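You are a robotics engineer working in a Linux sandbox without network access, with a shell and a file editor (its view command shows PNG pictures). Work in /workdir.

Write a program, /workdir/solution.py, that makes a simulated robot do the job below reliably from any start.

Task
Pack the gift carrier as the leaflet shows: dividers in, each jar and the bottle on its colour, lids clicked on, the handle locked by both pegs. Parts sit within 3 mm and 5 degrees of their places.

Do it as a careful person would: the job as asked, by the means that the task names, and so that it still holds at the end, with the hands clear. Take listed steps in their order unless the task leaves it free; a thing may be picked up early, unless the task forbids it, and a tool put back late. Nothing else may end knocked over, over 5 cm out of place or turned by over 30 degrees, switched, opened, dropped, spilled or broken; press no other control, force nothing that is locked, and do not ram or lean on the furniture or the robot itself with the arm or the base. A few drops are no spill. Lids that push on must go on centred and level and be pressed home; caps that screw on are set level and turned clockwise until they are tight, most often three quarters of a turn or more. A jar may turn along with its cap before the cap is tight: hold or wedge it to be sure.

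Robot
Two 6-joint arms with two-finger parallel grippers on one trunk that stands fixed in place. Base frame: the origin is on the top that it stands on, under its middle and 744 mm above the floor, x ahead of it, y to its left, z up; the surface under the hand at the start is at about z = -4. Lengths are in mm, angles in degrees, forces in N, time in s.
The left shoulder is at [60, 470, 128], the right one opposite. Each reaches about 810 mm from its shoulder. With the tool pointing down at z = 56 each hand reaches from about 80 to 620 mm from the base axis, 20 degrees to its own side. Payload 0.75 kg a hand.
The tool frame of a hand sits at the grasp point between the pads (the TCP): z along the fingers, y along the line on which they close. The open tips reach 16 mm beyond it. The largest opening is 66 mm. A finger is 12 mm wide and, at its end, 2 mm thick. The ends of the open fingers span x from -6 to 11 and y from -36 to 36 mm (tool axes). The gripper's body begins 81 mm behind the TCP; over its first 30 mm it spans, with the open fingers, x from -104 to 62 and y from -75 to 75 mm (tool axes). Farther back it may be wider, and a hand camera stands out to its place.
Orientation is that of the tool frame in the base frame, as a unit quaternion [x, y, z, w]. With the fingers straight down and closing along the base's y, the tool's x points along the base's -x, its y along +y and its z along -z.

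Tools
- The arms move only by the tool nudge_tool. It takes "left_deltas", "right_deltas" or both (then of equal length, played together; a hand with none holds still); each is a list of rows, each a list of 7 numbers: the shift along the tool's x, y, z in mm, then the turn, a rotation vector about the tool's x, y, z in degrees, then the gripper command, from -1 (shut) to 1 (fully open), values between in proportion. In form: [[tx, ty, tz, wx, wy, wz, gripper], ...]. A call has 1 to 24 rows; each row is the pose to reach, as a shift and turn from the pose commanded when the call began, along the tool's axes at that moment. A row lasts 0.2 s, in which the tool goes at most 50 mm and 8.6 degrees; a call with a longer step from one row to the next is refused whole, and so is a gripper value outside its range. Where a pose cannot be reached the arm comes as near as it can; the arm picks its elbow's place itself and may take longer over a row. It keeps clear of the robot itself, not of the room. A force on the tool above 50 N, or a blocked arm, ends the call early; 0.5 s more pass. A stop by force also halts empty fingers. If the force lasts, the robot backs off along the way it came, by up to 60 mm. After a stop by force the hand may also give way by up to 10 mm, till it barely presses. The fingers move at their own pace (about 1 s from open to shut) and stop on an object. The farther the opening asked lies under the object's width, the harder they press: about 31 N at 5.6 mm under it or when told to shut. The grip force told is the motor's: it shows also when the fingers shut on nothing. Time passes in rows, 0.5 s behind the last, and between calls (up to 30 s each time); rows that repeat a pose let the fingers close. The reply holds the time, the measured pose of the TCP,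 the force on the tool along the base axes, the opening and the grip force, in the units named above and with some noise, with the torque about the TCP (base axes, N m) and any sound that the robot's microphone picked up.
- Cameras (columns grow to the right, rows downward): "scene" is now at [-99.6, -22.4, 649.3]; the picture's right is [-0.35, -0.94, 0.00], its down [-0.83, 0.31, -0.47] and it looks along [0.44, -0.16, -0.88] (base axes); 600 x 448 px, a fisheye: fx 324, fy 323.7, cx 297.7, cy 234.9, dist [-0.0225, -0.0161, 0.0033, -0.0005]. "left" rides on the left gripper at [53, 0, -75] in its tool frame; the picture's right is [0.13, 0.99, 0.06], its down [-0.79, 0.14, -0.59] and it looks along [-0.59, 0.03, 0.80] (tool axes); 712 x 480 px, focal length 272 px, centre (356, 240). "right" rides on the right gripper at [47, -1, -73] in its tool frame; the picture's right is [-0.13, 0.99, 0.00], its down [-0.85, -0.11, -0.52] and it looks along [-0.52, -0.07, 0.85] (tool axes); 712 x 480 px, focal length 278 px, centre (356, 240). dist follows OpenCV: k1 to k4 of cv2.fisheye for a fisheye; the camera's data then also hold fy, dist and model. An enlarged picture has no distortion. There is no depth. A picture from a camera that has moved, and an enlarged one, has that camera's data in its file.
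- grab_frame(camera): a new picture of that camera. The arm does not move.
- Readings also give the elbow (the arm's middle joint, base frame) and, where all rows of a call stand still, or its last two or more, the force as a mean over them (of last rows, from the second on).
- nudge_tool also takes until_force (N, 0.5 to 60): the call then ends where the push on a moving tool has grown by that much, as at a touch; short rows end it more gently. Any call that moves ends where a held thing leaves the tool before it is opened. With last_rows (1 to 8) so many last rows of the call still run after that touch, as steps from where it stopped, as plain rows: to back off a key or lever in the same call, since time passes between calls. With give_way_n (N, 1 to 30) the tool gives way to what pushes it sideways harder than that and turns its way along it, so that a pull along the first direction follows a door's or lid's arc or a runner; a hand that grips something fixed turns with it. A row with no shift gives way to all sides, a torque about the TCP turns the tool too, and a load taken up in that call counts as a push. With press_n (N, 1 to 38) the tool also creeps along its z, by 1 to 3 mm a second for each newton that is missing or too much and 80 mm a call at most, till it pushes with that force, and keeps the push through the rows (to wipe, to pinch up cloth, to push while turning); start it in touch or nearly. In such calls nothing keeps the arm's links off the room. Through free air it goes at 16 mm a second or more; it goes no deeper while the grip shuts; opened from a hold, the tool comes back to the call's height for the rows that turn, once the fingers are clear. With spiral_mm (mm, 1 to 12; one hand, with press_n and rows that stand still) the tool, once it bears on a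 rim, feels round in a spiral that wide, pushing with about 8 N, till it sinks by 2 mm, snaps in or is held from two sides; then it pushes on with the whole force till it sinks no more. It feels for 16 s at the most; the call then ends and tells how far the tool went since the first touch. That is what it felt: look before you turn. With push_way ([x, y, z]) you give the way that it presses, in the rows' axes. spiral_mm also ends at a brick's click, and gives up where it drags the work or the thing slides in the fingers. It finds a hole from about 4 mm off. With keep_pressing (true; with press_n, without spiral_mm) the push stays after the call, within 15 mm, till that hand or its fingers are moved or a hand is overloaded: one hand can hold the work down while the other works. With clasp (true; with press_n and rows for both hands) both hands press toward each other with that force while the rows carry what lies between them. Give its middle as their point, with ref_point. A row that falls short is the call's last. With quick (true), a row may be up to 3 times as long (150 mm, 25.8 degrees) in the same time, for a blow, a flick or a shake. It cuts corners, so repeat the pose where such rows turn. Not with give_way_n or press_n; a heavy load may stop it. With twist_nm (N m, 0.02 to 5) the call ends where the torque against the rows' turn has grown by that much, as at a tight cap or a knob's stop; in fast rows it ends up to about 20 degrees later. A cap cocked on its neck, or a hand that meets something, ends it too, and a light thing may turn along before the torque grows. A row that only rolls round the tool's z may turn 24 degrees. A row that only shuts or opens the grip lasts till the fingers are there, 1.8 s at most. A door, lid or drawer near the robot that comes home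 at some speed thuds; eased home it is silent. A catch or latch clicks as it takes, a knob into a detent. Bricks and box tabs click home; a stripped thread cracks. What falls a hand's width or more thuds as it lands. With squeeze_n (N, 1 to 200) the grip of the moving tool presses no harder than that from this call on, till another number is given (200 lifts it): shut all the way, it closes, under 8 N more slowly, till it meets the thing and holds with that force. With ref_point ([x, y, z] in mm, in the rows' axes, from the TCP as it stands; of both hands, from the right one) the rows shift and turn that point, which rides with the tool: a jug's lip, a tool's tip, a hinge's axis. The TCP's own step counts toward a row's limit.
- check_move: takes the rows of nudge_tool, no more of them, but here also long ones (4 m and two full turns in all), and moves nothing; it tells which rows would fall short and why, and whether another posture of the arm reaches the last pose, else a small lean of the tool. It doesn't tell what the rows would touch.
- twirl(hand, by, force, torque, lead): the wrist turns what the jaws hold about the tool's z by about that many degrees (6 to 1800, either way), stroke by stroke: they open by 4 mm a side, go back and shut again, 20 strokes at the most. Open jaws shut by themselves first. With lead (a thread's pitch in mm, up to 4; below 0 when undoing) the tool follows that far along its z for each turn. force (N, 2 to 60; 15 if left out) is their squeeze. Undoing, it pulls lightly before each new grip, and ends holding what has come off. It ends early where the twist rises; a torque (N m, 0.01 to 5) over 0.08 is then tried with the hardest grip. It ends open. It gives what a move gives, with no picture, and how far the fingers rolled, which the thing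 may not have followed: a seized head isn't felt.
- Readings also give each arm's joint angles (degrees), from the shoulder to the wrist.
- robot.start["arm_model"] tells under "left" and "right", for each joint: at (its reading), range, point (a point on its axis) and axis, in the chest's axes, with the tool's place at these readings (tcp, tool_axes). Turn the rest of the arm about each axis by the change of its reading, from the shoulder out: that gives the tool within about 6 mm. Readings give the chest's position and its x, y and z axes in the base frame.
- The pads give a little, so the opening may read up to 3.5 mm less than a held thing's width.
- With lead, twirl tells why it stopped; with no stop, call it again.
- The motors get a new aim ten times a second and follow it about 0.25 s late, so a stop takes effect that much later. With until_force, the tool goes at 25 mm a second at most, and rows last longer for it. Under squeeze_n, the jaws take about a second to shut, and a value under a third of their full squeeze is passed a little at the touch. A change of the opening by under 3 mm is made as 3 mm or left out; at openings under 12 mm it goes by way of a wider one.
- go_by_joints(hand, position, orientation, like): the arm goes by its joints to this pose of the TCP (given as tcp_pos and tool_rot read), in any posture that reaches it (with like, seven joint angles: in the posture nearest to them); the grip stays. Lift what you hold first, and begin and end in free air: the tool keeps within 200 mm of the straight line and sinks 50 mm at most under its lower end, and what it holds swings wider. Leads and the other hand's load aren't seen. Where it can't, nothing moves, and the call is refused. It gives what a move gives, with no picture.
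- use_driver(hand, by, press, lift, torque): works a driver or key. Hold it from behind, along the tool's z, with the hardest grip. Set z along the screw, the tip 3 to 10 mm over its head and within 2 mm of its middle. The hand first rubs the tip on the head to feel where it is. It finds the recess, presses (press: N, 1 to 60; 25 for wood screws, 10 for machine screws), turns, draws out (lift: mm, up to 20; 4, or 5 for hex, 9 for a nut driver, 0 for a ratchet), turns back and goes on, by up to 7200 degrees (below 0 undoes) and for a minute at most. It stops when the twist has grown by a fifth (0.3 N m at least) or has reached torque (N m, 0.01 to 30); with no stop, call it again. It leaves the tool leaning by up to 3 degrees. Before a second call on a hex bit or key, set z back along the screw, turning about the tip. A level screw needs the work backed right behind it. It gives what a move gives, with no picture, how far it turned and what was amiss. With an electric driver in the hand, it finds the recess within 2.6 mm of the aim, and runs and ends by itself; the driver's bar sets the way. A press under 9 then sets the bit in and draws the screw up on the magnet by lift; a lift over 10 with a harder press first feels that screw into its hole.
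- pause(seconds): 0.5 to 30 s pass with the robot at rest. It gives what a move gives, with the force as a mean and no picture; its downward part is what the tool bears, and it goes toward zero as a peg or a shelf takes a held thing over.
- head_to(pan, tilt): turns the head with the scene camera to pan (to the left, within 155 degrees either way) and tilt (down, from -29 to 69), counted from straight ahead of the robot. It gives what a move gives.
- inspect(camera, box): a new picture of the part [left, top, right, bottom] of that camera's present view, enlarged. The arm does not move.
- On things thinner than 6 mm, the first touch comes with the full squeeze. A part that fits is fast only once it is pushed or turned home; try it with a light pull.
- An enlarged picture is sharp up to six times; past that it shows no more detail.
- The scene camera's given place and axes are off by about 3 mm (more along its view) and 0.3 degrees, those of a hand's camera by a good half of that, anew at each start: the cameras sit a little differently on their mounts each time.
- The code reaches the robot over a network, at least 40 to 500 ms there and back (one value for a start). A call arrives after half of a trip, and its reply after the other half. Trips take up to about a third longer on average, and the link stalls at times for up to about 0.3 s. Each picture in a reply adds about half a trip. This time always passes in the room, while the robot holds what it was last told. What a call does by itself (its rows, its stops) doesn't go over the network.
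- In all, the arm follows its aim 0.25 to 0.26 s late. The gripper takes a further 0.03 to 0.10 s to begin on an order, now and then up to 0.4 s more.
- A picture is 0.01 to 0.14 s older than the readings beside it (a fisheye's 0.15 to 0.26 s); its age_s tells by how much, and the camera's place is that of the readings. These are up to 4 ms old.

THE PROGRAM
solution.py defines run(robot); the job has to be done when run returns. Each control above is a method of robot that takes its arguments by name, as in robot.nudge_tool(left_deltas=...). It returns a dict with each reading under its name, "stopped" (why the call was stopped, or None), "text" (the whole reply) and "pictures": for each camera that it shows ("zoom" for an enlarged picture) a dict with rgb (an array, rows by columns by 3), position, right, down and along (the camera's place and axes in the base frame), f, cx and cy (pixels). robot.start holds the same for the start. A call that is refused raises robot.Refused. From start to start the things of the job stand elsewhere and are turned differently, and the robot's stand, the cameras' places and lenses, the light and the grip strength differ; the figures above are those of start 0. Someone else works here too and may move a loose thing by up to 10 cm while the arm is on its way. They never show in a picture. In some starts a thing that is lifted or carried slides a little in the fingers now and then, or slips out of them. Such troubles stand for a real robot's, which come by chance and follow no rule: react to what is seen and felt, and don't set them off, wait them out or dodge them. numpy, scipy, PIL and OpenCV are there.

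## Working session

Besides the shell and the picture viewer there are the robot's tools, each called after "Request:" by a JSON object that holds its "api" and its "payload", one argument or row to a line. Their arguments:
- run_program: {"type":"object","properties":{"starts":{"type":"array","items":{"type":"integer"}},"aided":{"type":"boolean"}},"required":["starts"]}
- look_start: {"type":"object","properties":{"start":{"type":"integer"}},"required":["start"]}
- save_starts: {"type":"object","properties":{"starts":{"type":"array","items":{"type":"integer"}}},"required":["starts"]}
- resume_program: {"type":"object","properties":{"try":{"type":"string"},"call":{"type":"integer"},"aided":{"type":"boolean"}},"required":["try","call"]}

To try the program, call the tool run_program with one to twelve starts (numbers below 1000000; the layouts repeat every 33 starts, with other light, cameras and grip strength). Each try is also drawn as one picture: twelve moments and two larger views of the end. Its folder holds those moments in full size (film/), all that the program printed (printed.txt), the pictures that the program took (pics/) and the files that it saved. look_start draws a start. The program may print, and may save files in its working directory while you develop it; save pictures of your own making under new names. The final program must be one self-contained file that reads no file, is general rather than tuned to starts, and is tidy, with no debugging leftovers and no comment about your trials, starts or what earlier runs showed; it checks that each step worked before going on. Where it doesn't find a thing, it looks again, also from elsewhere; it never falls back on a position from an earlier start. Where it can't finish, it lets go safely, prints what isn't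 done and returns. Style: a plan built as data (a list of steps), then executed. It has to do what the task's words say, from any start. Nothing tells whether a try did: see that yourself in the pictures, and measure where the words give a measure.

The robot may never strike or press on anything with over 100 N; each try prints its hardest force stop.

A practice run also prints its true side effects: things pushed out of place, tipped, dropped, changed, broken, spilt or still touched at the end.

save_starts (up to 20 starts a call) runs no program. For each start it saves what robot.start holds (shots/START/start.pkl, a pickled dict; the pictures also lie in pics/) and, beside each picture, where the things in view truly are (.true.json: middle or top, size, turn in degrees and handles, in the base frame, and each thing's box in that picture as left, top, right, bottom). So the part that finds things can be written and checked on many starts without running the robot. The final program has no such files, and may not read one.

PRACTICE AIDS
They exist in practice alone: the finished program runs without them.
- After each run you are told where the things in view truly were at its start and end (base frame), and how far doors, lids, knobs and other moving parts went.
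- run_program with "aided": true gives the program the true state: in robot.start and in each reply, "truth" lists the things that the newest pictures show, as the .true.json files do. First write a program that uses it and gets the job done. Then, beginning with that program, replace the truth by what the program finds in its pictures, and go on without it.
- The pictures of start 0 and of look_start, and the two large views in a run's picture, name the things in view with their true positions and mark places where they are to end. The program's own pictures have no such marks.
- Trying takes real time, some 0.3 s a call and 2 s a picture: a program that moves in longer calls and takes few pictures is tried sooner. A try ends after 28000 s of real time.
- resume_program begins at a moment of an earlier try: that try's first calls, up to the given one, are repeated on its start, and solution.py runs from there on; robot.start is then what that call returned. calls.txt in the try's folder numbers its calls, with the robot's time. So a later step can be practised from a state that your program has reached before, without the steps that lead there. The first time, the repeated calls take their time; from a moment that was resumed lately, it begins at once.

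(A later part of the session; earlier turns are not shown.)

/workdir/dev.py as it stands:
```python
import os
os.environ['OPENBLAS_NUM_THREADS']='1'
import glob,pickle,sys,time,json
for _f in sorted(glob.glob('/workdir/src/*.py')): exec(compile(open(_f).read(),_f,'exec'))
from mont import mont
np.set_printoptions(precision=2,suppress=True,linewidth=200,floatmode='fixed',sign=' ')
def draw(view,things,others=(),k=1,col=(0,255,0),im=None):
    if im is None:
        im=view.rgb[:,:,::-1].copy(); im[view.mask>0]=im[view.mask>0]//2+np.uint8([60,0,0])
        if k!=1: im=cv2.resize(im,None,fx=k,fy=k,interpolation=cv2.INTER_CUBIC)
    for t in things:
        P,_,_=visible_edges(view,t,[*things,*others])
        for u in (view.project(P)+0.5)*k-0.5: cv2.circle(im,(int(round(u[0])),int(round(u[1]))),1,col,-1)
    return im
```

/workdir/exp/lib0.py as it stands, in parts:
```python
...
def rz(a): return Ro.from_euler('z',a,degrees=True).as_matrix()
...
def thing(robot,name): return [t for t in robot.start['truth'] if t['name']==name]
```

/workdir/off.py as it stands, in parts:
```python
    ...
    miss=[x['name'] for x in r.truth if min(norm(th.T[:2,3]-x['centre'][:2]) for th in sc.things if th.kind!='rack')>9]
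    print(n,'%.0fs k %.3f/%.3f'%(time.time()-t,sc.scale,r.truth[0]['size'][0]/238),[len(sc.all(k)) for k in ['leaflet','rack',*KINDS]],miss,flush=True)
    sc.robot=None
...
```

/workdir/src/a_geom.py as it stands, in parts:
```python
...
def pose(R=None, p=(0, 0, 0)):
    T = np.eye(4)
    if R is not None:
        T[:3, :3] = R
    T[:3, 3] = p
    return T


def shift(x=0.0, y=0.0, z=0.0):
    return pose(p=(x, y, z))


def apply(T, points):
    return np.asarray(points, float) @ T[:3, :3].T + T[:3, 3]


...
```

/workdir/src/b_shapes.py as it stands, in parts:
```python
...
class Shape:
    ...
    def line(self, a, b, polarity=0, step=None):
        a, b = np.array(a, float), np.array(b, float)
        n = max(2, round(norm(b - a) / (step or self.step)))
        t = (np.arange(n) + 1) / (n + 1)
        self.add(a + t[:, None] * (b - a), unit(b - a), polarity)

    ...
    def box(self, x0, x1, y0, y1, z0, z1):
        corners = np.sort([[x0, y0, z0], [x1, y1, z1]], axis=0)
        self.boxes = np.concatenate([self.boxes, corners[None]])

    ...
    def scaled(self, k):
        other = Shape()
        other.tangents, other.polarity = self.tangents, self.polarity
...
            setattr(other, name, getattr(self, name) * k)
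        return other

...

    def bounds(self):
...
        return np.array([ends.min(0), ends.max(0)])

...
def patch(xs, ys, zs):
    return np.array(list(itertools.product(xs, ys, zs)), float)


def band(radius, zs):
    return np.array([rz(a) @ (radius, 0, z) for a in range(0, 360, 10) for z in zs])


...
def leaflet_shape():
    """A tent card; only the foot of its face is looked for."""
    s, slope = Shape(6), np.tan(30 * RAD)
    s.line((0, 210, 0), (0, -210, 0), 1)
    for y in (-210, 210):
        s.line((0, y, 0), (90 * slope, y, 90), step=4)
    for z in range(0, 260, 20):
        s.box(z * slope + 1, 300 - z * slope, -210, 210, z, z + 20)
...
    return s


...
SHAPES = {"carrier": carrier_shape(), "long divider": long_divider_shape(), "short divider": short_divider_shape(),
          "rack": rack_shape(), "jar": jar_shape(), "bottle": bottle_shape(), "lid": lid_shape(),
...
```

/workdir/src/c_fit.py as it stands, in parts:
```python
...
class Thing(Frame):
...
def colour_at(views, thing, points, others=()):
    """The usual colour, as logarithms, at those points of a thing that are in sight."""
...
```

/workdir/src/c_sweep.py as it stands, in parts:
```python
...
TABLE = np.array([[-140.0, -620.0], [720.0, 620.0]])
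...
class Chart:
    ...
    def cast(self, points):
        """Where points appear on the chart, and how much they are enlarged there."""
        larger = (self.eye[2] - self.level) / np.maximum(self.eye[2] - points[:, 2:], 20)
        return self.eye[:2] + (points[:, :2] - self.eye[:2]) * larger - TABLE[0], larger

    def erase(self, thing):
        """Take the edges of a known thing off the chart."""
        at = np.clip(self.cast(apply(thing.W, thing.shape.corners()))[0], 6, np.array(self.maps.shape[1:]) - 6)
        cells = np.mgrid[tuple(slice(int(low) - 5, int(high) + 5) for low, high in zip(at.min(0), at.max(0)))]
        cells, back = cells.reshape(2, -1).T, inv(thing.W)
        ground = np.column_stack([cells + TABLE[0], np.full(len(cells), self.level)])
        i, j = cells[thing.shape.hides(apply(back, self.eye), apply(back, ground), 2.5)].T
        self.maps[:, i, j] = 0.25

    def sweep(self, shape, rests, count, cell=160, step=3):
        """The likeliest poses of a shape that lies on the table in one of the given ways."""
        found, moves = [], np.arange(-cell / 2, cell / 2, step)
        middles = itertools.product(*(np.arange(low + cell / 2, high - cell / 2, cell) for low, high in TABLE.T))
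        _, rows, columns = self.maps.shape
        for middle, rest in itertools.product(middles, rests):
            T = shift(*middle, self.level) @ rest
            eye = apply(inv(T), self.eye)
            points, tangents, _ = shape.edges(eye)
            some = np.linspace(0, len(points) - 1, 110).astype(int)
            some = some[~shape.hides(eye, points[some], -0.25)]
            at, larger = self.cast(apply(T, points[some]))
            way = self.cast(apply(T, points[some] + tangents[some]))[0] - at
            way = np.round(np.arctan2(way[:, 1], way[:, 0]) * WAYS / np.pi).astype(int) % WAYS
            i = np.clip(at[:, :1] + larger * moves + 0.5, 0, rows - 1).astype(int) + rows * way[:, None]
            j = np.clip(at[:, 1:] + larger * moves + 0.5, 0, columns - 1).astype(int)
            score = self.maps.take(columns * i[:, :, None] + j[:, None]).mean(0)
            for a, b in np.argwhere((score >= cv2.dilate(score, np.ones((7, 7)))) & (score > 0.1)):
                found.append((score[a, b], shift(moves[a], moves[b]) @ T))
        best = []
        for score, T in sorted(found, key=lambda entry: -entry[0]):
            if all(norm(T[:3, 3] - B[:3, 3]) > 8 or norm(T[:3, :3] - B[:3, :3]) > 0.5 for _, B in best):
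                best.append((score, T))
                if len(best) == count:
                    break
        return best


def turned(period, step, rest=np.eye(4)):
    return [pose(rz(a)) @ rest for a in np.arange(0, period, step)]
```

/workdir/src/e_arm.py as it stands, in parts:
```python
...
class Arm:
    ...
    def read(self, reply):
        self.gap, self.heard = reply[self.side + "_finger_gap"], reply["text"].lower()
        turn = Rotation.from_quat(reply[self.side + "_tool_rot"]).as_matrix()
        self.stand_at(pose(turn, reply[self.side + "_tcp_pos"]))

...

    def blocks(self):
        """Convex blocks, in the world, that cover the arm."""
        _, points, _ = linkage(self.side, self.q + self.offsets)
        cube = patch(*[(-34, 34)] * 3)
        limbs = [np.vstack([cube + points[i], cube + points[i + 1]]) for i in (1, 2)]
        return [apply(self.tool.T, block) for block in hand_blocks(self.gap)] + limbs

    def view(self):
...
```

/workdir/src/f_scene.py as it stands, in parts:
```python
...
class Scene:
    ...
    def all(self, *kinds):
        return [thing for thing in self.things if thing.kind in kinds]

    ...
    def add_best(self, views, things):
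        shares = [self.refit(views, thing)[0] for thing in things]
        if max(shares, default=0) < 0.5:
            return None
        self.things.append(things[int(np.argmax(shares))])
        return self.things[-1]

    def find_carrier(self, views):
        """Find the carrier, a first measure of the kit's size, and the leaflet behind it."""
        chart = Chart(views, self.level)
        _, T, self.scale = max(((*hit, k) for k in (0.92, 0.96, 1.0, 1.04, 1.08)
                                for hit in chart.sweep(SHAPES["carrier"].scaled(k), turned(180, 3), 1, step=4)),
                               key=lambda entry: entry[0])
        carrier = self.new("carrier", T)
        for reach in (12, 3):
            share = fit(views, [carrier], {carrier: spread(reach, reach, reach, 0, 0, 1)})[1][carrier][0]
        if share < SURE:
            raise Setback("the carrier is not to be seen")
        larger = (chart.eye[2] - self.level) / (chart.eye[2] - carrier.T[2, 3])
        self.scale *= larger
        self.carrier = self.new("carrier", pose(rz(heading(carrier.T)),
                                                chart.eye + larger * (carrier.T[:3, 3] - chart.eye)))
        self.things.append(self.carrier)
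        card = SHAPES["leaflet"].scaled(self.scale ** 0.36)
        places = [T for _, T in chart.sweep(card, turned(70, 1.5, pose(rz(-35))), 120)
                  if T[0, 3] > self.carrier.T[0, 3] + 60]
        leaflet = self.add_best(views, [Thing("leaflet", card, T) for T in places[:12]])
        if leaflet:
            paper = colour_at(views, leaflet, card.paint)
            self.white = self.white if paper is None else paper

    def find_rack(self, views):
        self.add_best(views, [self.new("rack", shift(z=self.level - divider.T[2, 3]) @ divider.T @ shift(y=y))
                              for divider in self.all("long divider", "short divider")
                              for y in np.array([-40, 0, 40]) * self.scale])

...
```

```bash
cd /workdir && cat tmp/o1.txt; pkill -f off.py; python3 - <<'E'
s=open('src/b_shapes.py').read()
s=s.replace('''    def bounds(self):
        ends = np.vstack([*self.boxes, *([(-r, -r, z0), (r, r, z1)] for r, z0, z1 in (*self.drums, *self.glass))])
''','''    def blocks(self):
        """The corners of the convex pieces."""
        return [patch(*box.T) for box in self.boxes] + [band(r, zs) for r, *zs in (*self.drums, *self.glass)]

    def bounds(self):
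        ends = np.vstack([*self.boxes, *([(-r, -r, z0), (r, r, z1)] for r, z0, z1 in (*self.drums, *self.glass))])
''')
s=s.replace('''    s.line((0, 210, 0), (0, -210, 0), 1)
    for y in (-210, 210):
        s.line((0, y, 0), (90 * slope, y, 90), step=4)
''','''    s.line((120 * slope, 210, 120), (0, 210, 0), 1, 4)
    s.line((0, 210, 0), (0, -210, 0), 1)
    s.line((0, -210, 0), (120 * slope, -210, 120), 1, 4)
''')
open('src/b_shapes.py','w').write(s)
s=open('src/c_sweep.py').read()
i=s.index('        at = np.clip(self.cast');j=s.index('    def sweep')
s=s[:i]+'''        mask = np.zeros(self.maps.shape[1:], np.uint8)
        for block in thing.shape.blocks():
            at = self.cast(apply(thing.W, block))[0][:, ::-1].round().astype(np.int32)
            cv2.fillConvexPoly(mask, cv2.convexHull(at), 1)
        self.maps[:, cv2.dilate(mask, np.ones((7, 7))) > 0] = 0.25

'''+s[j:]
s=s.replace('''        middles = itertools.product(*(np.arange(low + cell / 2, high - cell / 2, cell) for low, high in TABLE.T))
        _, rows, columns = self.maps.shape
''','''        _, rows, columns = self.maps.shape
        busy = self.maps.max(0) > 0.5
        middles = [TABLE[0] + (i, j) + cell / 2 for i in range(0, rows - cell, cell) for j in range(60, columns - cell, cell)
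                   if busy[i:i + cell + 30, j - 20:j + cell + 20].sum() > 300]
''')
s=s.replace('''(score > 0.1)):
                found.append((score[a, b], shift(moves[a], moves[b]) @ T))''','''(score > 0.38)):
                found.append((score[a, b], moves[[a, b]], T))''').replace('''        for score, T in sorted(found, key=lambda entry: -entry[0]):
''','''        for score, move, T in sorted(found, key=lambda entry: -entry[0]):
            T = shift(*move) @ T
''')
open('src/c_sweep.py','w').write(s)
s=open('src/f_scene.py').read()
s=s.replace('''        _, T, self.scale = max(((*hit, k) for k in (0.92, 0.96, 1.0, 1.04, 1.08)
                                for hit in chart.sweep(SHAPES["carrier"].scaled(k), turned(180, 3), 1, step=4)),
                               key=lambda entry: entry[0])
''','''        hits = [(*hit, k) for k in (0.92, 0.96, 1.0, 1.04, 1.08)
                for hit in chart.sweep(SHAPES["carrier"].scaled(k), turned(180, 3), 1, step=4)]
        _, T, self.scale = max(hits, key=lambda hit: hit[0], default=(0, np.eye(4), 1))
''')
i=s.index('        card = SHAPES');j=s.index('    def find_rack')
s=s[:i]+'''        self.find_leaflet(chart)

    def find_leaflet(self, chart):
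        """The leaflet is to be kept clear of, and its paper tells what white looks like."""
        card, found = SHAPES["leaflet"].scaled(self.scale ** 0.36), []
        for score, T in chart.sweep(card, turned(70, 1.5, pose(rz(-35))), 150):
            leaflet = Thing("leaflet", card, T)
            fifths = [colour_at(chart.views, leaflet, points) for points in np.array_split(card.paint, 5)]
            if T[0, 3] > self.carrier.T[0, 3] + 60 and all(colour is not None for colour in fifths):
                found.append((score + np.min(fifths, axis=1).mean(), leaflet))
        found.sort(key=lambda entry: -entry[0])
        leaflet = self.add_best(chart.views, [leaflet for _, leaflet in found[:10]])
        if leaflet:
            self.white = colour_at(chart.views, leaflet, card.paint)

'''+s[j:]
s=s.replace("Find the carrier, a first measure of the kit's size, and the leaflet behind it.","Find the carrier and a first measure of the kit's size.")
open('src/f_scene.py','w').write(s)
s=open('off.py').read().replace("miss,flush=True","miss,sc.white,[t.T[:2,3] for t in sc.all('leaflet')],flush=True").replace(">9]",">12]")
open('off.py','w').write(s)
E
python3 off.py 1 2 3 4 5 6 > tmp/o1.txt 2>&1 & python3 off.py 8 9 10 11 12 13 > tmp/o2.txt 2>&1; wait; cat tmp/o1.txt tmp/o2.txt
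```

```text
1 16s k 0.974/0.979 [1, 1, 1, 1, 2, 1, 5, 5, 2] [] [ 5.20  5.04  4.92] [array([521.86, -16.58])]
2 15s k 1.043/1.059 [1, 1, 1, 1, 2, 1, 5, 5, 2] [] [ 5.37  5.35  5.26] [array([ 634.87, -190.38])]
3 15s k 0.924/0.924 [1, 1, 1, 1, 2, 1, 5, 5, 2] [] [ 5.26  5.24  5.07] [array([511.75, -78.55])]
4 15s k 1.002/1.000 [1, 1, 1, 1, 2, 1, 5, 5, 2] [] [ 5.11  5.03  5.02] [array([ 520.85, -104.16])]
5 16s k 1.050/1.042 [1, 1, 1, 1, 2, 1, 5, 5, 2] [] [ 5.34  5.27  5.11] [array([530.94, -33.30])]
6 16s k 0.931/0.929 [1, 1, 1, 1, 2, 1, 5, 5, 2] [] [ 5.33  5.22  5.07] [array([420.08,  -0.01])]
8 14s k 1.030/1.025 [1, 1, 1, 1, 2, 1, 5, 5, 2] [] [ 5.36  5.29  5.19] [array([551.41, -83.50])]
9 15s k 0.998/1.000 [1, 1, 1, 1, 2, 1, 5, 5, 2] [] [ 5.22  5.10  4.96] [array([512.82,  -0.10])]
10 15s k 0.981/0.979 [1, 1, 1, 1, 2, 1, 5, 5, 2] [] [ 5.23  5.16  5.03] [array([ 498.54, -124.99])]
11 15s k 0.939/0.941 [1, 1, 1, 1, 2, 1, 5, 5, 2] [] [ 5.45  5.32  5.16] [array([521.30, -45.49])]
12 16s k 1.069/1.076 [1, 1, 1, 1, 2, 1, 5, 5, 2] [] [ 5.28  5.22  5.19] [array([ 531.11, -117.36])]
13 17s k 0.985/0.992 [1, 1, 1, 1, 2, 1, 5, 5, 2] [] [ 5.28  5.23  5.13] [array([533.80, -26.65])]
```

```bash
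cd /workdir && ls -la . src exp && wc -l src/*.py
```

```text
.:
total 168
drwxr-xr-x  9 agent agent 4096 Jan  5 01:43 .
drwxr-xr-x 22 root  root  4096 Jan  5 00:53 ..
-rw-r--r--  1 agent agent  728 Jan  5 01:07 dev.py
-rw-r--r--  1 agent agent 3026 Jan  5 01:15 devcal.py
drwxr-xr-x  2 agent agent 4096 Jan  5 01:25 exp
-rw-r--r--  1 agent agent 1857 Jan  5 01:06 kin.py
-rw-r--r--  1 agent agent  770 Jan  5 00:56 mont.py
-rw-r--r--  1 agent agent 1438 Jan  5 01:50 off.py
drwxr-xr-x  2 agent agent 4096 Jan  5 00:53 pics
-rw-r--r--  1 agent agent  858 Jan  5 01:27 plot.py
-rw-r--r--  1 agent agent 2238 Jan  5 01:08 refine.py
drwxr-xr-x 23 agent agent 4096 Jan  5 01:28 runs
drwxr-xr-x 27 agent agent 4096 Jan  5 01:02 shots
-rw-r--r--  1 agent agent 8162 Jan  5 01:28 solution.py
drwxr-xr-x  2 agent agent 4096 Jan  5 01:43 src
drwxr-xr-x  3 agent agent 4096 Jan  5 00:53 start0
-rw-r--r--  1 agent agent  821 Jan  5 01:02 stats.py
-rw-r--r--  1 agent agent  491 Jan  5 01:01 t1.py
-rw-r--r--  1 agent agent 1168 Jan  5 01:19 t10.py
-rw-r--r--  1 agent agent  559 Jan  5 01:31 t11.py
-rw-r--r--  1 agent agent 1014 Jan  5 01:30 t12.py
-rw-r--r--  1 agent agent  329 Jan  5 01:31 t13.py
-rw-r--r--  1 agent agent 4108 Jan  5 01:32 t14.py
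-rw-r--r--  1 agent agent 3447 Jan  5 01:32 t15.py
-rw-r--r--  1 agent agent 1446 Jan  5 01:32 t16.py
-rw-r--r--  1 agent agent 1111 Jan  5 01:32 t17.py
-rw-r--r--  1 agent agent 1355 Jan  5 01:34 t18.py
-rw-r--r--  1 agent agent 1879 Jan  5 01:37 t19.py
-rw-r--r--  1 agent agent  528 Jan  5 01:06 t2.py
-rw-r--r--  1 agent agent  912 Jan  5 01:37 t20.py
-rw-r--r--  1 agent agent  220 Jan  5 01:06 t3.py
-rw-r--r--  1 agent agent  241 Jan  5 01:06 t4.py
-rw-r--r--  1 agent agent 3030 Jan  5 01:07 t5.py
-rw-r--r--  1 agent agent 1937 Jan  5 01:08 t6.py
-rw-r--r--  1 agent agent  617 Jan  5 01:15 t7.py
-rw-r--r--  1 agent agent  798 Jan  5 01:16 t8.py
-rw-r--r--  1 agent agent  474 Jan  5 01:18 t9.py
drwxr-xr-x  2 agent agent 4096 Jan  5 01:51 tmp
-rw-r--r--  1 agent agent 2362 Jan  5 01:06 util.py

exp:
total 32
drwxr-xr-x 2 agent agent 4096 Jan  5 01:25 .
drwxr-xr-x 9 agent agent 4096 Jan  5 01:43 ..
-rw-r--r-- 1 agent agent 1901 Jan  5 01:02 e1.py
-rw-r--r-- 1 agent agent  498 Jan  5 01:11 e2.py
-rw-r--r-- 1 agent agent 3016 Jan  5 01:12 e3.py
-rw-r--r-- 1 agent agent 3012 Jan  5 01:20 e4.py
-rw-r--r-- 1 agent agent 1008 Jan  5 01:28 e5.py
-rw-r--r-- 1 agent agent 2834 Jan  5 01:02 lib0.py

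src:
total 84
drwxr-xr-x 2 agent agent  4096 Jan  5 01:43 .
drwxr-xr-x 9 agent agent  4096 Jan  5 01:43 ..
-rw-r--r-- 1 agent agent  2059 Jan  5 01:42 a_geom.py
-rw-r--r-- 1 agent agent 11983 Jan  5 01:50 b_shapes.py
-rw-r--r-- 1 agent agent 10177 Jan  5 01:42 c_fit.py
-rw-r--r-- 1 agent agent  4221 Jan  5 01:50 c_sweep.py
-rw-r--r-- 1 agent agent  4717 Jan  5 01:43 d_kin.py
-rw-r--r-- 1 agent agent  6133 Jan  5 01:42 e_arm.py
-rw-r--r-- 1 agent agent 11005 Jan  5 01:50 f_scene.py
-rw-r--r-- 1 agent agent  8512 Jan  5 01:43 g_ways.py
  101 src/a_geom.py
  293 src/b_shapes.py
  213 src/c_fit.py
   77 src/c_sweep.py
  103 src/d_kin.py
  134 src/e_arm.py
  210 src/f_scene.py
  160 src/g_ways.py
 1291 total
```

```bash
cd /workdir && cat src/a_geom.py src/b_shapes.py
```

```text
import itertools
from collections import namedtuple

import cv2
import numpy as np
from scipy import ndimage
from scipy.linalg import block_diag
from scipy.optimize import least_squares, linear_sum_assignment
from scipy.spatial.transform import Rotation

cv2.setNumThreads(1)

# ---------------------------------------------------------------- geometry (mm, degrees)

RAD = np.pi / 180
EX, EY, EZ = np.eye(3)
norm = np.linalg.norm
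inv = np.linalg.inv


def rot(vector):
    """Rotation matrix of a rotation vector."""
    return cv2.Rodrigues(np.asarray(vector, float) * RAD)[0]


def rotvec(R):
    return Rotation.from_matrix(R[:3, :3]).as_rotvec() / RAD


def rx(a):
    return rot([a, 0, 0])


def ry(a):
    return rot([0, a, 0])


def rz(a):
    return rot([0, 0, a])


def pose(R=None, p=(0, 0, 0)):
    T = np.eye(4)
    if R is not None:
        T[:3, :3] = R
    T[:3, 3] = p
    return T


def shift(x=0.0, y=0.0, z=0.0):
    return pose(p=(x, y, z))


def apply(T, points):
    return np.asarray(points, float) @ T[:3, :3].T + T[:3, 3]


def twist(x):
    """The pose of a shift x[:3] and a turn x[3:]."""
    return pose(rot(x[3:]), x[:3])


def between(A, B):
    """Shift and turn that lead from pose A to pose B, along A's axes."""
    D = inv(A) @ B
    return np.concatenate([D[:3, 3], rotvec(D)])


def heading(T):
    return np.arctan2(T[1, 0], T[0, 0]) / RAD


def lean(T):
    return np.arccos(np.clip(T[2, 2], -1, 1)) / RAD


def wrap(a, period=360.0):
    return (a + period / 2) % period - period / 2


def unit(v):
    return v / (norm(v, axis=-1, keepdims=True) + 1e-12)


def rigid(T):
    """The nearest true pose."""
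    u, _, v = np.linalg.svd(T[:3, :3])
    return pose(u @ v, T[:3, 3])


def straight(A, B, step, turn=5.0):
    """Poses from A (left out) to B, at most step and turn apart."""
    way = between(A, B)
    n = int(max(norm(way[:3]) / step, norm(way[3:]) / turn)) + 1
    return [A @ twist(way * (i + 1) / n) for i in range(n)]


def spread(*sigmas):
    return np.diag(np.square(sigmas).astype(float) + 1e-8)


# ---------------------------------------------------------------- shapes of the parts

SQUARE = ((-1, -1), (1, -1), (1, 1), (-1, 1))


class Shape:
    """Edges to look for, and boxes and drums that hide what is behind them.

    A loop that runs anticlockwise has polarity +1 if it is brighter inside."""

    def __init__(self, step=4.0):
        self.step = step
        self.points, self.tangents = np.zeros((0, 3)), np.zeros((0, 3))
        self.polarity = np.zeros(0)
        self.boxes = np.zeros((0, 2, 3))
        self.drums = np.zeros((0, 3))
        self.flanks = np.zeros((0, 3))
        self.glass = np.zeros((0, 3))
        self.paint = np.zeros((0, 3))

    def add(self, points, tangents, polarity):
        self.points = np.vstack([self.points, points])
        self.tangents = np.vstack([self.tangents, np.broadcast_to(tangents, points.shape)])
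        self.polarity = np.append(self.polarity, np.full(len(points), polarity))

    def line(self, a, b, polarity=0, step=None):
        a, b = np.array(a, float), np.array(b, float)
        n = max(2, round(norm(b - a) / (step or self.step)))
        t = (np.arange(n) + 1) / (n + 1)
        self.add(a + t[:, None] * (b - a), unit(b - a), polarity)

    def loop(self, corners, polarity=0, step=None):
        for a, b in zip(corners, [*corners[1:], corners[0]]):
            self.line(a, b, polarity, step)

    def rectangle(self, x0, x1, y0, y1, z, polarity=0, step=None):
        self.loop([(x0, y0, z), (x1, y0, z), (x1, y1, z), (x0, y1, z)], polarity, step)

    def circle(self, radius, z, polarity=0, centre=(0, 0), n=32):
        a = (np.arange(n) + 0.5) * 2 * np.pi / n
        out = np.stack([np.cos(a), np.sin(a), 0 * a], 1)
        self.add(radius * out + [*centre, z], np.cross(EZ, out), polarity)

    def prism(self, outline, half):
        """The edges of an outline in x and z that is drawn out along y."""
        for y in (-half, half):
            self.loop([(x, y, z) for x, z in outline])
        for x, z in outline:
            self.line((x, -half, z), (x, half, z), step=2)

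    def hole(self, x, z, half, polarity=0):
        self.loop([(x, half * a, z + half * b) for a, b in SQUARE], polarity, 2.5)

    def box(self, x0, x1, y0, y1, z0, z1):
        corners = np.sort([[x0, y0, z0], [x1, y1, z1]], axis=0)
        self.boxes = np.concatenate([self.boxes, corners[None]])

    def drum(self, radius, z0, z1, flanks=True):
        self.drums = np.vstack([self.drums, [radius, z0, z1]])
        if flanks:
            self.flanks = np.vstack([self.flanks, [radius, z0, z1]])

    def scaled(self, k):
        other = Shape()
        other.tangents, other.polarity = self.tangents, self.polarity
        for name in ("points", "boxes", "drums", "flanks", "glass", "paint"):
            setattr(other, name, getattr(self, name) * k)
        return other

    def edges(self, eye):
        """Points, tangents and polarities, with the drums' outlines as seen from eye."""
        points, tangents, polarity = [self.points], [self.tangents], [self.polarity]
        far, bearing = np.hypot(eye[0], eye[1]), np.arctan2(eye[1], eye[0])
        for radius, z0, z1 in self.flanks:
            if far > 1.15 * radius:
                z = np.linspace(z0, z1, max(4, int((z1 - z0) / 4)) + 2)[1:-1]
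                for side in (-1, 1):
                    a = bearing + side * np.arccos(radius / far)
                    points.append(np.stack([0 * z + radius * np.cos(a), 0 * z + radius * np.sin(a), z], 1))
                    tangents.append(np.tile(EZ, (len(z), 1)))
                    polarity.append(0 * z)
        return np.vstack(points), np.vstack(tangents), np.concatenate(polarity)

    def hides(self, eye, points, grow):
        """Which of the points lie behind this shape, made larger by grow."""
        d = points - eye + 1e-9
        hidden = np.zeros(len(points), bool)
        if len(self.boxes):
            a = (self.boxes[:, 0] - grow - eye)[:, :, None] / d.T
            b = (self.boxes[:, 1] + grow - eye)[:, :, None] / d.T
            enter, leave = np.minimum(a, b).max(1), np.maximum(a, b).min(1)
            hidden |= ((enter < leave) & (enter < 1) & (leave > 0)).any(0)
        for radius, z0, z1 in self.drums:
            a, b = (z0 - grow - eye[2]) / d[:, 2], (z1 + grow - eye[2]) / d[:, 2]
            dd = (d[:, :2] ** 2).sum(1)
            mid = -(d[:, :2] @ eye[:2]) / dd
            half = np.sqrt(np.maximum(mid ** 2 - (eye[:2] @ eye[:2] - (radius + grow) ** 2) / dd, 0))
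            enter = np.maximum(np.minimum(a, b), mid - half)
            leave = np.minimum(np.maximum(a, b), mid + half)
            hidden |= (enter < leave) & (enter < 1) & (leave > 0)
        return hidden

    def distance(self, points):
        """How far the points are from this shape; below zero inside it."""
        nearest = np.full(len(points), np.inf)
        across = np.hypot(points[:, 0], points[:, 1])
        gaps = [np.maximum(low - points, points - high).T for low, high in self.boxes]
        gaps += [np.array([across - r, np.maximum(z0 - points[:, 2], points[:, 2] - z1)])
                 for r, z0, z1 in (*self.drums, *self.glass)]
        for gap in gaps:
            nearest = np.minimum(nearest, norm(np.maximum(gap, 0), axis=0) + np.minimum(gap.max(0), 0))
        return nearest

    def blocks(self):
        """The corners of the convex pieces."""
        return [patch(*box.T) for box in self.boxes] + [band(r, zs) for r, *zs in (*self.drums, *self.glass)]

    def bounds(self):
        ends = np.vstack([*self.boxes, *([(-r, -r, z0), (r, r, z1)] for r, z0, z1 in (*self.drums, *self.glass))])
        return np.array([ends.min(0), ends.max(0)])

    def corners(self):
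        return np.array(list(itertools.product(*self.bounds().T)))


RIM, FLOOR, SOCKET_END, PEG_HOLE = 44.0, 10.0, 119.0, 28.6
CELLS = [(x, y) for y in (-30, 30) for x in (-60, 0, 60)]


def patch(xs, ys, zs):
    return np.array(list(itertools.product(xs, ys, zs)), float)


def band(radius, zs):
    return np.array([rz(a) @ (radius, 0, z) for a in range(0, 360, 10) for z in zs])


def mirrored(half):
    return half + [(-x, z) for x, z in half[::-1]]


def carrier_shape():
    s, groove = Shape(5), 4.75
    half = [(96, -65), (96, -20), (SOCKET_END, -20), (SOCKET_END, 20), (96, 20), (96, 65)]
    outer = half + [(-x, -y) for x, y in half]
    s.loop([(x, y, RIM) for x, y in outer], 1)
    s.rectangle(-96, 96, -65, 65, 0, step=10)
    for x, y in outer:
        if (abs(x), abs(y)) != (96, 20):
            s.line((x, y, 3), (x, y, RIM), step=8)
    half = [(86, -56), (86, -groove), (91, -groove), (91, groove), (86, groove), (86, 56)]
    for x in (30, -30):
        half += [(x + groove, 56), (x + groove, 61), (x - groove, 61), (x - groove, 56)]
    s.loop([(x, y, RIM) for x, y in half] + [(-x, -y, RIM) for x, y in half], -1)
    s.box(-96, 96, -65, 65, 0, FLOOR)
    for cell in CELLS:
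        s.circle(18.8, FLOOR + 0.35, centre=cell, n=20)
    for k in (-1, 1):
        s.rectangle(*sorted((105 * k, 112.6 * k)), -12.8, 12.8, RIM, -1, 3)
        s.hole(SOCKET_END * k, PEG_HOLE, 4, -k)
        s.box(96 * k, SOCKET_END * k, -20, 20, 0, RIM)
        s.box(91 * k, 96 * k, -65, 65, 0, RIM)
        s.box(-96, 96, 61 * k, 65 * k, 0, RIM)
        for x0, x1 in ((-96, -30 - groove), (groove - 30, 30 - groove), (30 + groove, 96)):
            s.box(x0, x1, 56 * k, 65 * k, 0, RIM)
        for m in (-1, 1):
            s.box(86 * k, 96 * k, groove * m, 65 * m, 0, RIM)
    s.paint = patch((-60, 0, 60), (-60, 60), [RIM])
    return s


def long_divider_shape():
    s = Shape(6)
    s.prism(mirrored([(90.45, 0), (90.45, 33.9), (34.8, 33.9), (34.8, 16.6), (25.2, 16.6), (25.2, 33.9)]), 3.9)
    s.box(-90.45, 90.45, -3.9, 3.9, 0, 16.6)
    for x0, x1 in ((-90.45, -34.8), (-25.2, 25.2), (34.8, 90.45)):
        s.box(x0, x1, -3.9, 3.9, 0, 33.9)
    s.paint = patch((-80, -60, -45, -15, 0, 15, 45, 60, 80), (-3.9, 3.9), [30])
    return s


def short_divider_shape():
    s = Shape(5)
    s.prism(mirrored([(4.8, 17.3), (4.8, 0), (60.45, 0), (60.45, 33.9)]), 3.9)
    s.box(-60.45, 60.45, -3.9, 3.9, 17.3, 33.9)
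    for k in (-1, 1):
        s.box(4.8 * k, 60.45 * k, -3.9, 3.9, 0, 33.9)
    s.paint = patch(range(-50, 60, 10), (-3.9, 3.9), [30])
    return s


def rack_shape():
    s = Shape(6)
    for y0, y1 in ((-57.2, -45), (-35, -5), (5, 35), (45, 57.2)):
        s.rectangle(-30, 30, y0, y1, 17.5)
        s.box(-30, 30, y0, y1, 0, 17.5)
    s.rectangle(-30, 30, -57.2, 57.2, 0, step=12)
    s.paint = patch((-20, 0, 20), (-51, -20, 20, 51), [17.5])
    return s


def jar_shape():
    s = Shape()
    for radius, z, n in ((22, 0.2, 16), (22.3, 15, 48), (22.3, 42, 48), (20.5, 45.2, 20), (18.5, 62, 20)):
        s.circle(radius, z, n=n)
    s.drum(22.3, 15, 42)
    for radius, z0, z1 in ((22, 0, 16), (20.5, 41, 45.2), (16, 44, 56)):
        s.drum(radius, z0, z1, flanks=False)
    s.glass = np.array([(22, 0, 48), (18.5, 0, 62)])
    s.paint = band(22.4, (18, 23, 34, 37, 40))
    return s


def bottle_shape():
    s = Shape()
    for radius, z, n in ((21.5, 1, 16), (22.4, 15.4, 48), (22.4, 42.4, 48), (12, 77.9, 28), (12, 93.5, 28)):
        s.circle(radius, z, n=n)
    s.drum(22.4, 15.4, 42.4)
    s.drum(12, 77.9, 93.5)
    for radius, z0, z1 in ((21.5, 1, 60), (16, 59, 69), (8, 68, 79)):
        s.drum(radius, z0, z1, flanks=False)
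    s.paint = band(22.5, (18, 23, 34, 37, 40))
    return s


def lid_shape():
    s = Shape()
    for radius, z, n in ((21.2, 15, 48), (22.4, 13.5, 24), (22.4, 0, 32)):
        s.circle(radius, z, n=n)
    s.drum(22.4, 0, 13.5)
    s.drum(21.2, 0, 15, flanks=False)
    s.paint = np.vstack([band(8, (0, 15)), band(17, (0, 15))])
    return s


def handle_shape():
    s = Shape(8)
    s.prism(mirrored([(106, 113.6), (106, 0), (111.9, 0), (111.9, 125.6)]), 11.6)
    s.box(-111.9, 111.9, -11.6, 11.6, 113.6, 125.6)
    for k in (-1, 1):
        s.box(106 * k, 111.9 * k, -11.6, 11.6, 0, 125.6)
        for x in (106, 111.9):
            s.hole(x * k, 20.3, 4.2)
    s.paint = patch(range(-100, 110, 20), (-11.6, 11.6), [120])
    return s


def peg_shape():
    s = Shape(2.5)
    s.prism([(-19.5, 0.4), (-2.5, 0.4), (-2.5, 15.6), (-19.5, 15.6)], 7.6)
    for a, b in SQUARE:
        s.line((-2.5, 3.55 * a, 8 + 3.55 * b), (15.6, 3.55 * a, 8 + 3.55 * b))
        s.line((15.6, 3.55 * a, 8 + 3.55 * b), (18.9, 1.9 * a, 8 + 1.9 * b))
    s.hole(18.9, 8, 1.9)
    s.box(-19.5, -2.5, -7.6, 7.6, 0.4, 15.6)
    s.box(-3, 15.6, -3.55, 3.55, 4.45, 11.55)
    s.box(15, 18.9, -1.9, 1.9, 6.1, 9.9)
    s.paint = patch((-15, -11, -7), (-4, 0, 4), (0.4, 15.6))
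    return s


def leaflet_shape():
    """A tent card; only the foot of its face is looked for."""
    s, slope = Shape(6), np.tan(30 * RAD)
    s.line((120 * slope, 210, 120), (0, 210, 0), 1, 4)
    s.line((0, 210, 0), (0, -210, 0), 1)
    s.line((0, -210, 0), (120 * slope, -210, 120), 1, 4)
    for z in range(0, 260, 20):
        s.box(z * slope + 1, 300 - z * slope, -210, 210, z, z + 20)
    s.paint = patch([4], range(-200, 210, 20), [21])
    return s


def stand_shape():
    """The parts of the robot that stay where they are: the arms' feet and the camera's mast."""
    s = Shape()
    for k in (-1, 1):
        for x, y in ((90, 40), (66, 66), (40, 90)):
            s.box(60 - x, 60 + x, 470 * k - y, 470 * k + y, -10, 20)
        s.box(10, 110, 420 * k, 520 * k, -10, 430)
        s.box(-135, 125, 415 * k, 525 * k, -10, 90)
        s.box(20, 100, 402 * k, 538 * k, -10, 90)
    s.drum(56, -10, 25, flanks=False)
    for z in range(0, 500, 50):
        s.box(-60 - 0.4 * z, 38 - 0.3 * z, -36, 36, z, z + 50)
    return s


SHAPES = {"carrier": carrier_shape(), "long divider": long_divider_shape(), "short divider": short_divider_shape(),
          "rack": rack_shape(), "jar": jar_shape(), "bottle": bottle_shape(), "lid": lid_shape(),
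          "handle": handle_shape(), "peg": peg_shape(), "leaflet": leaflet_shape(), "stand": stand_shape()}
```

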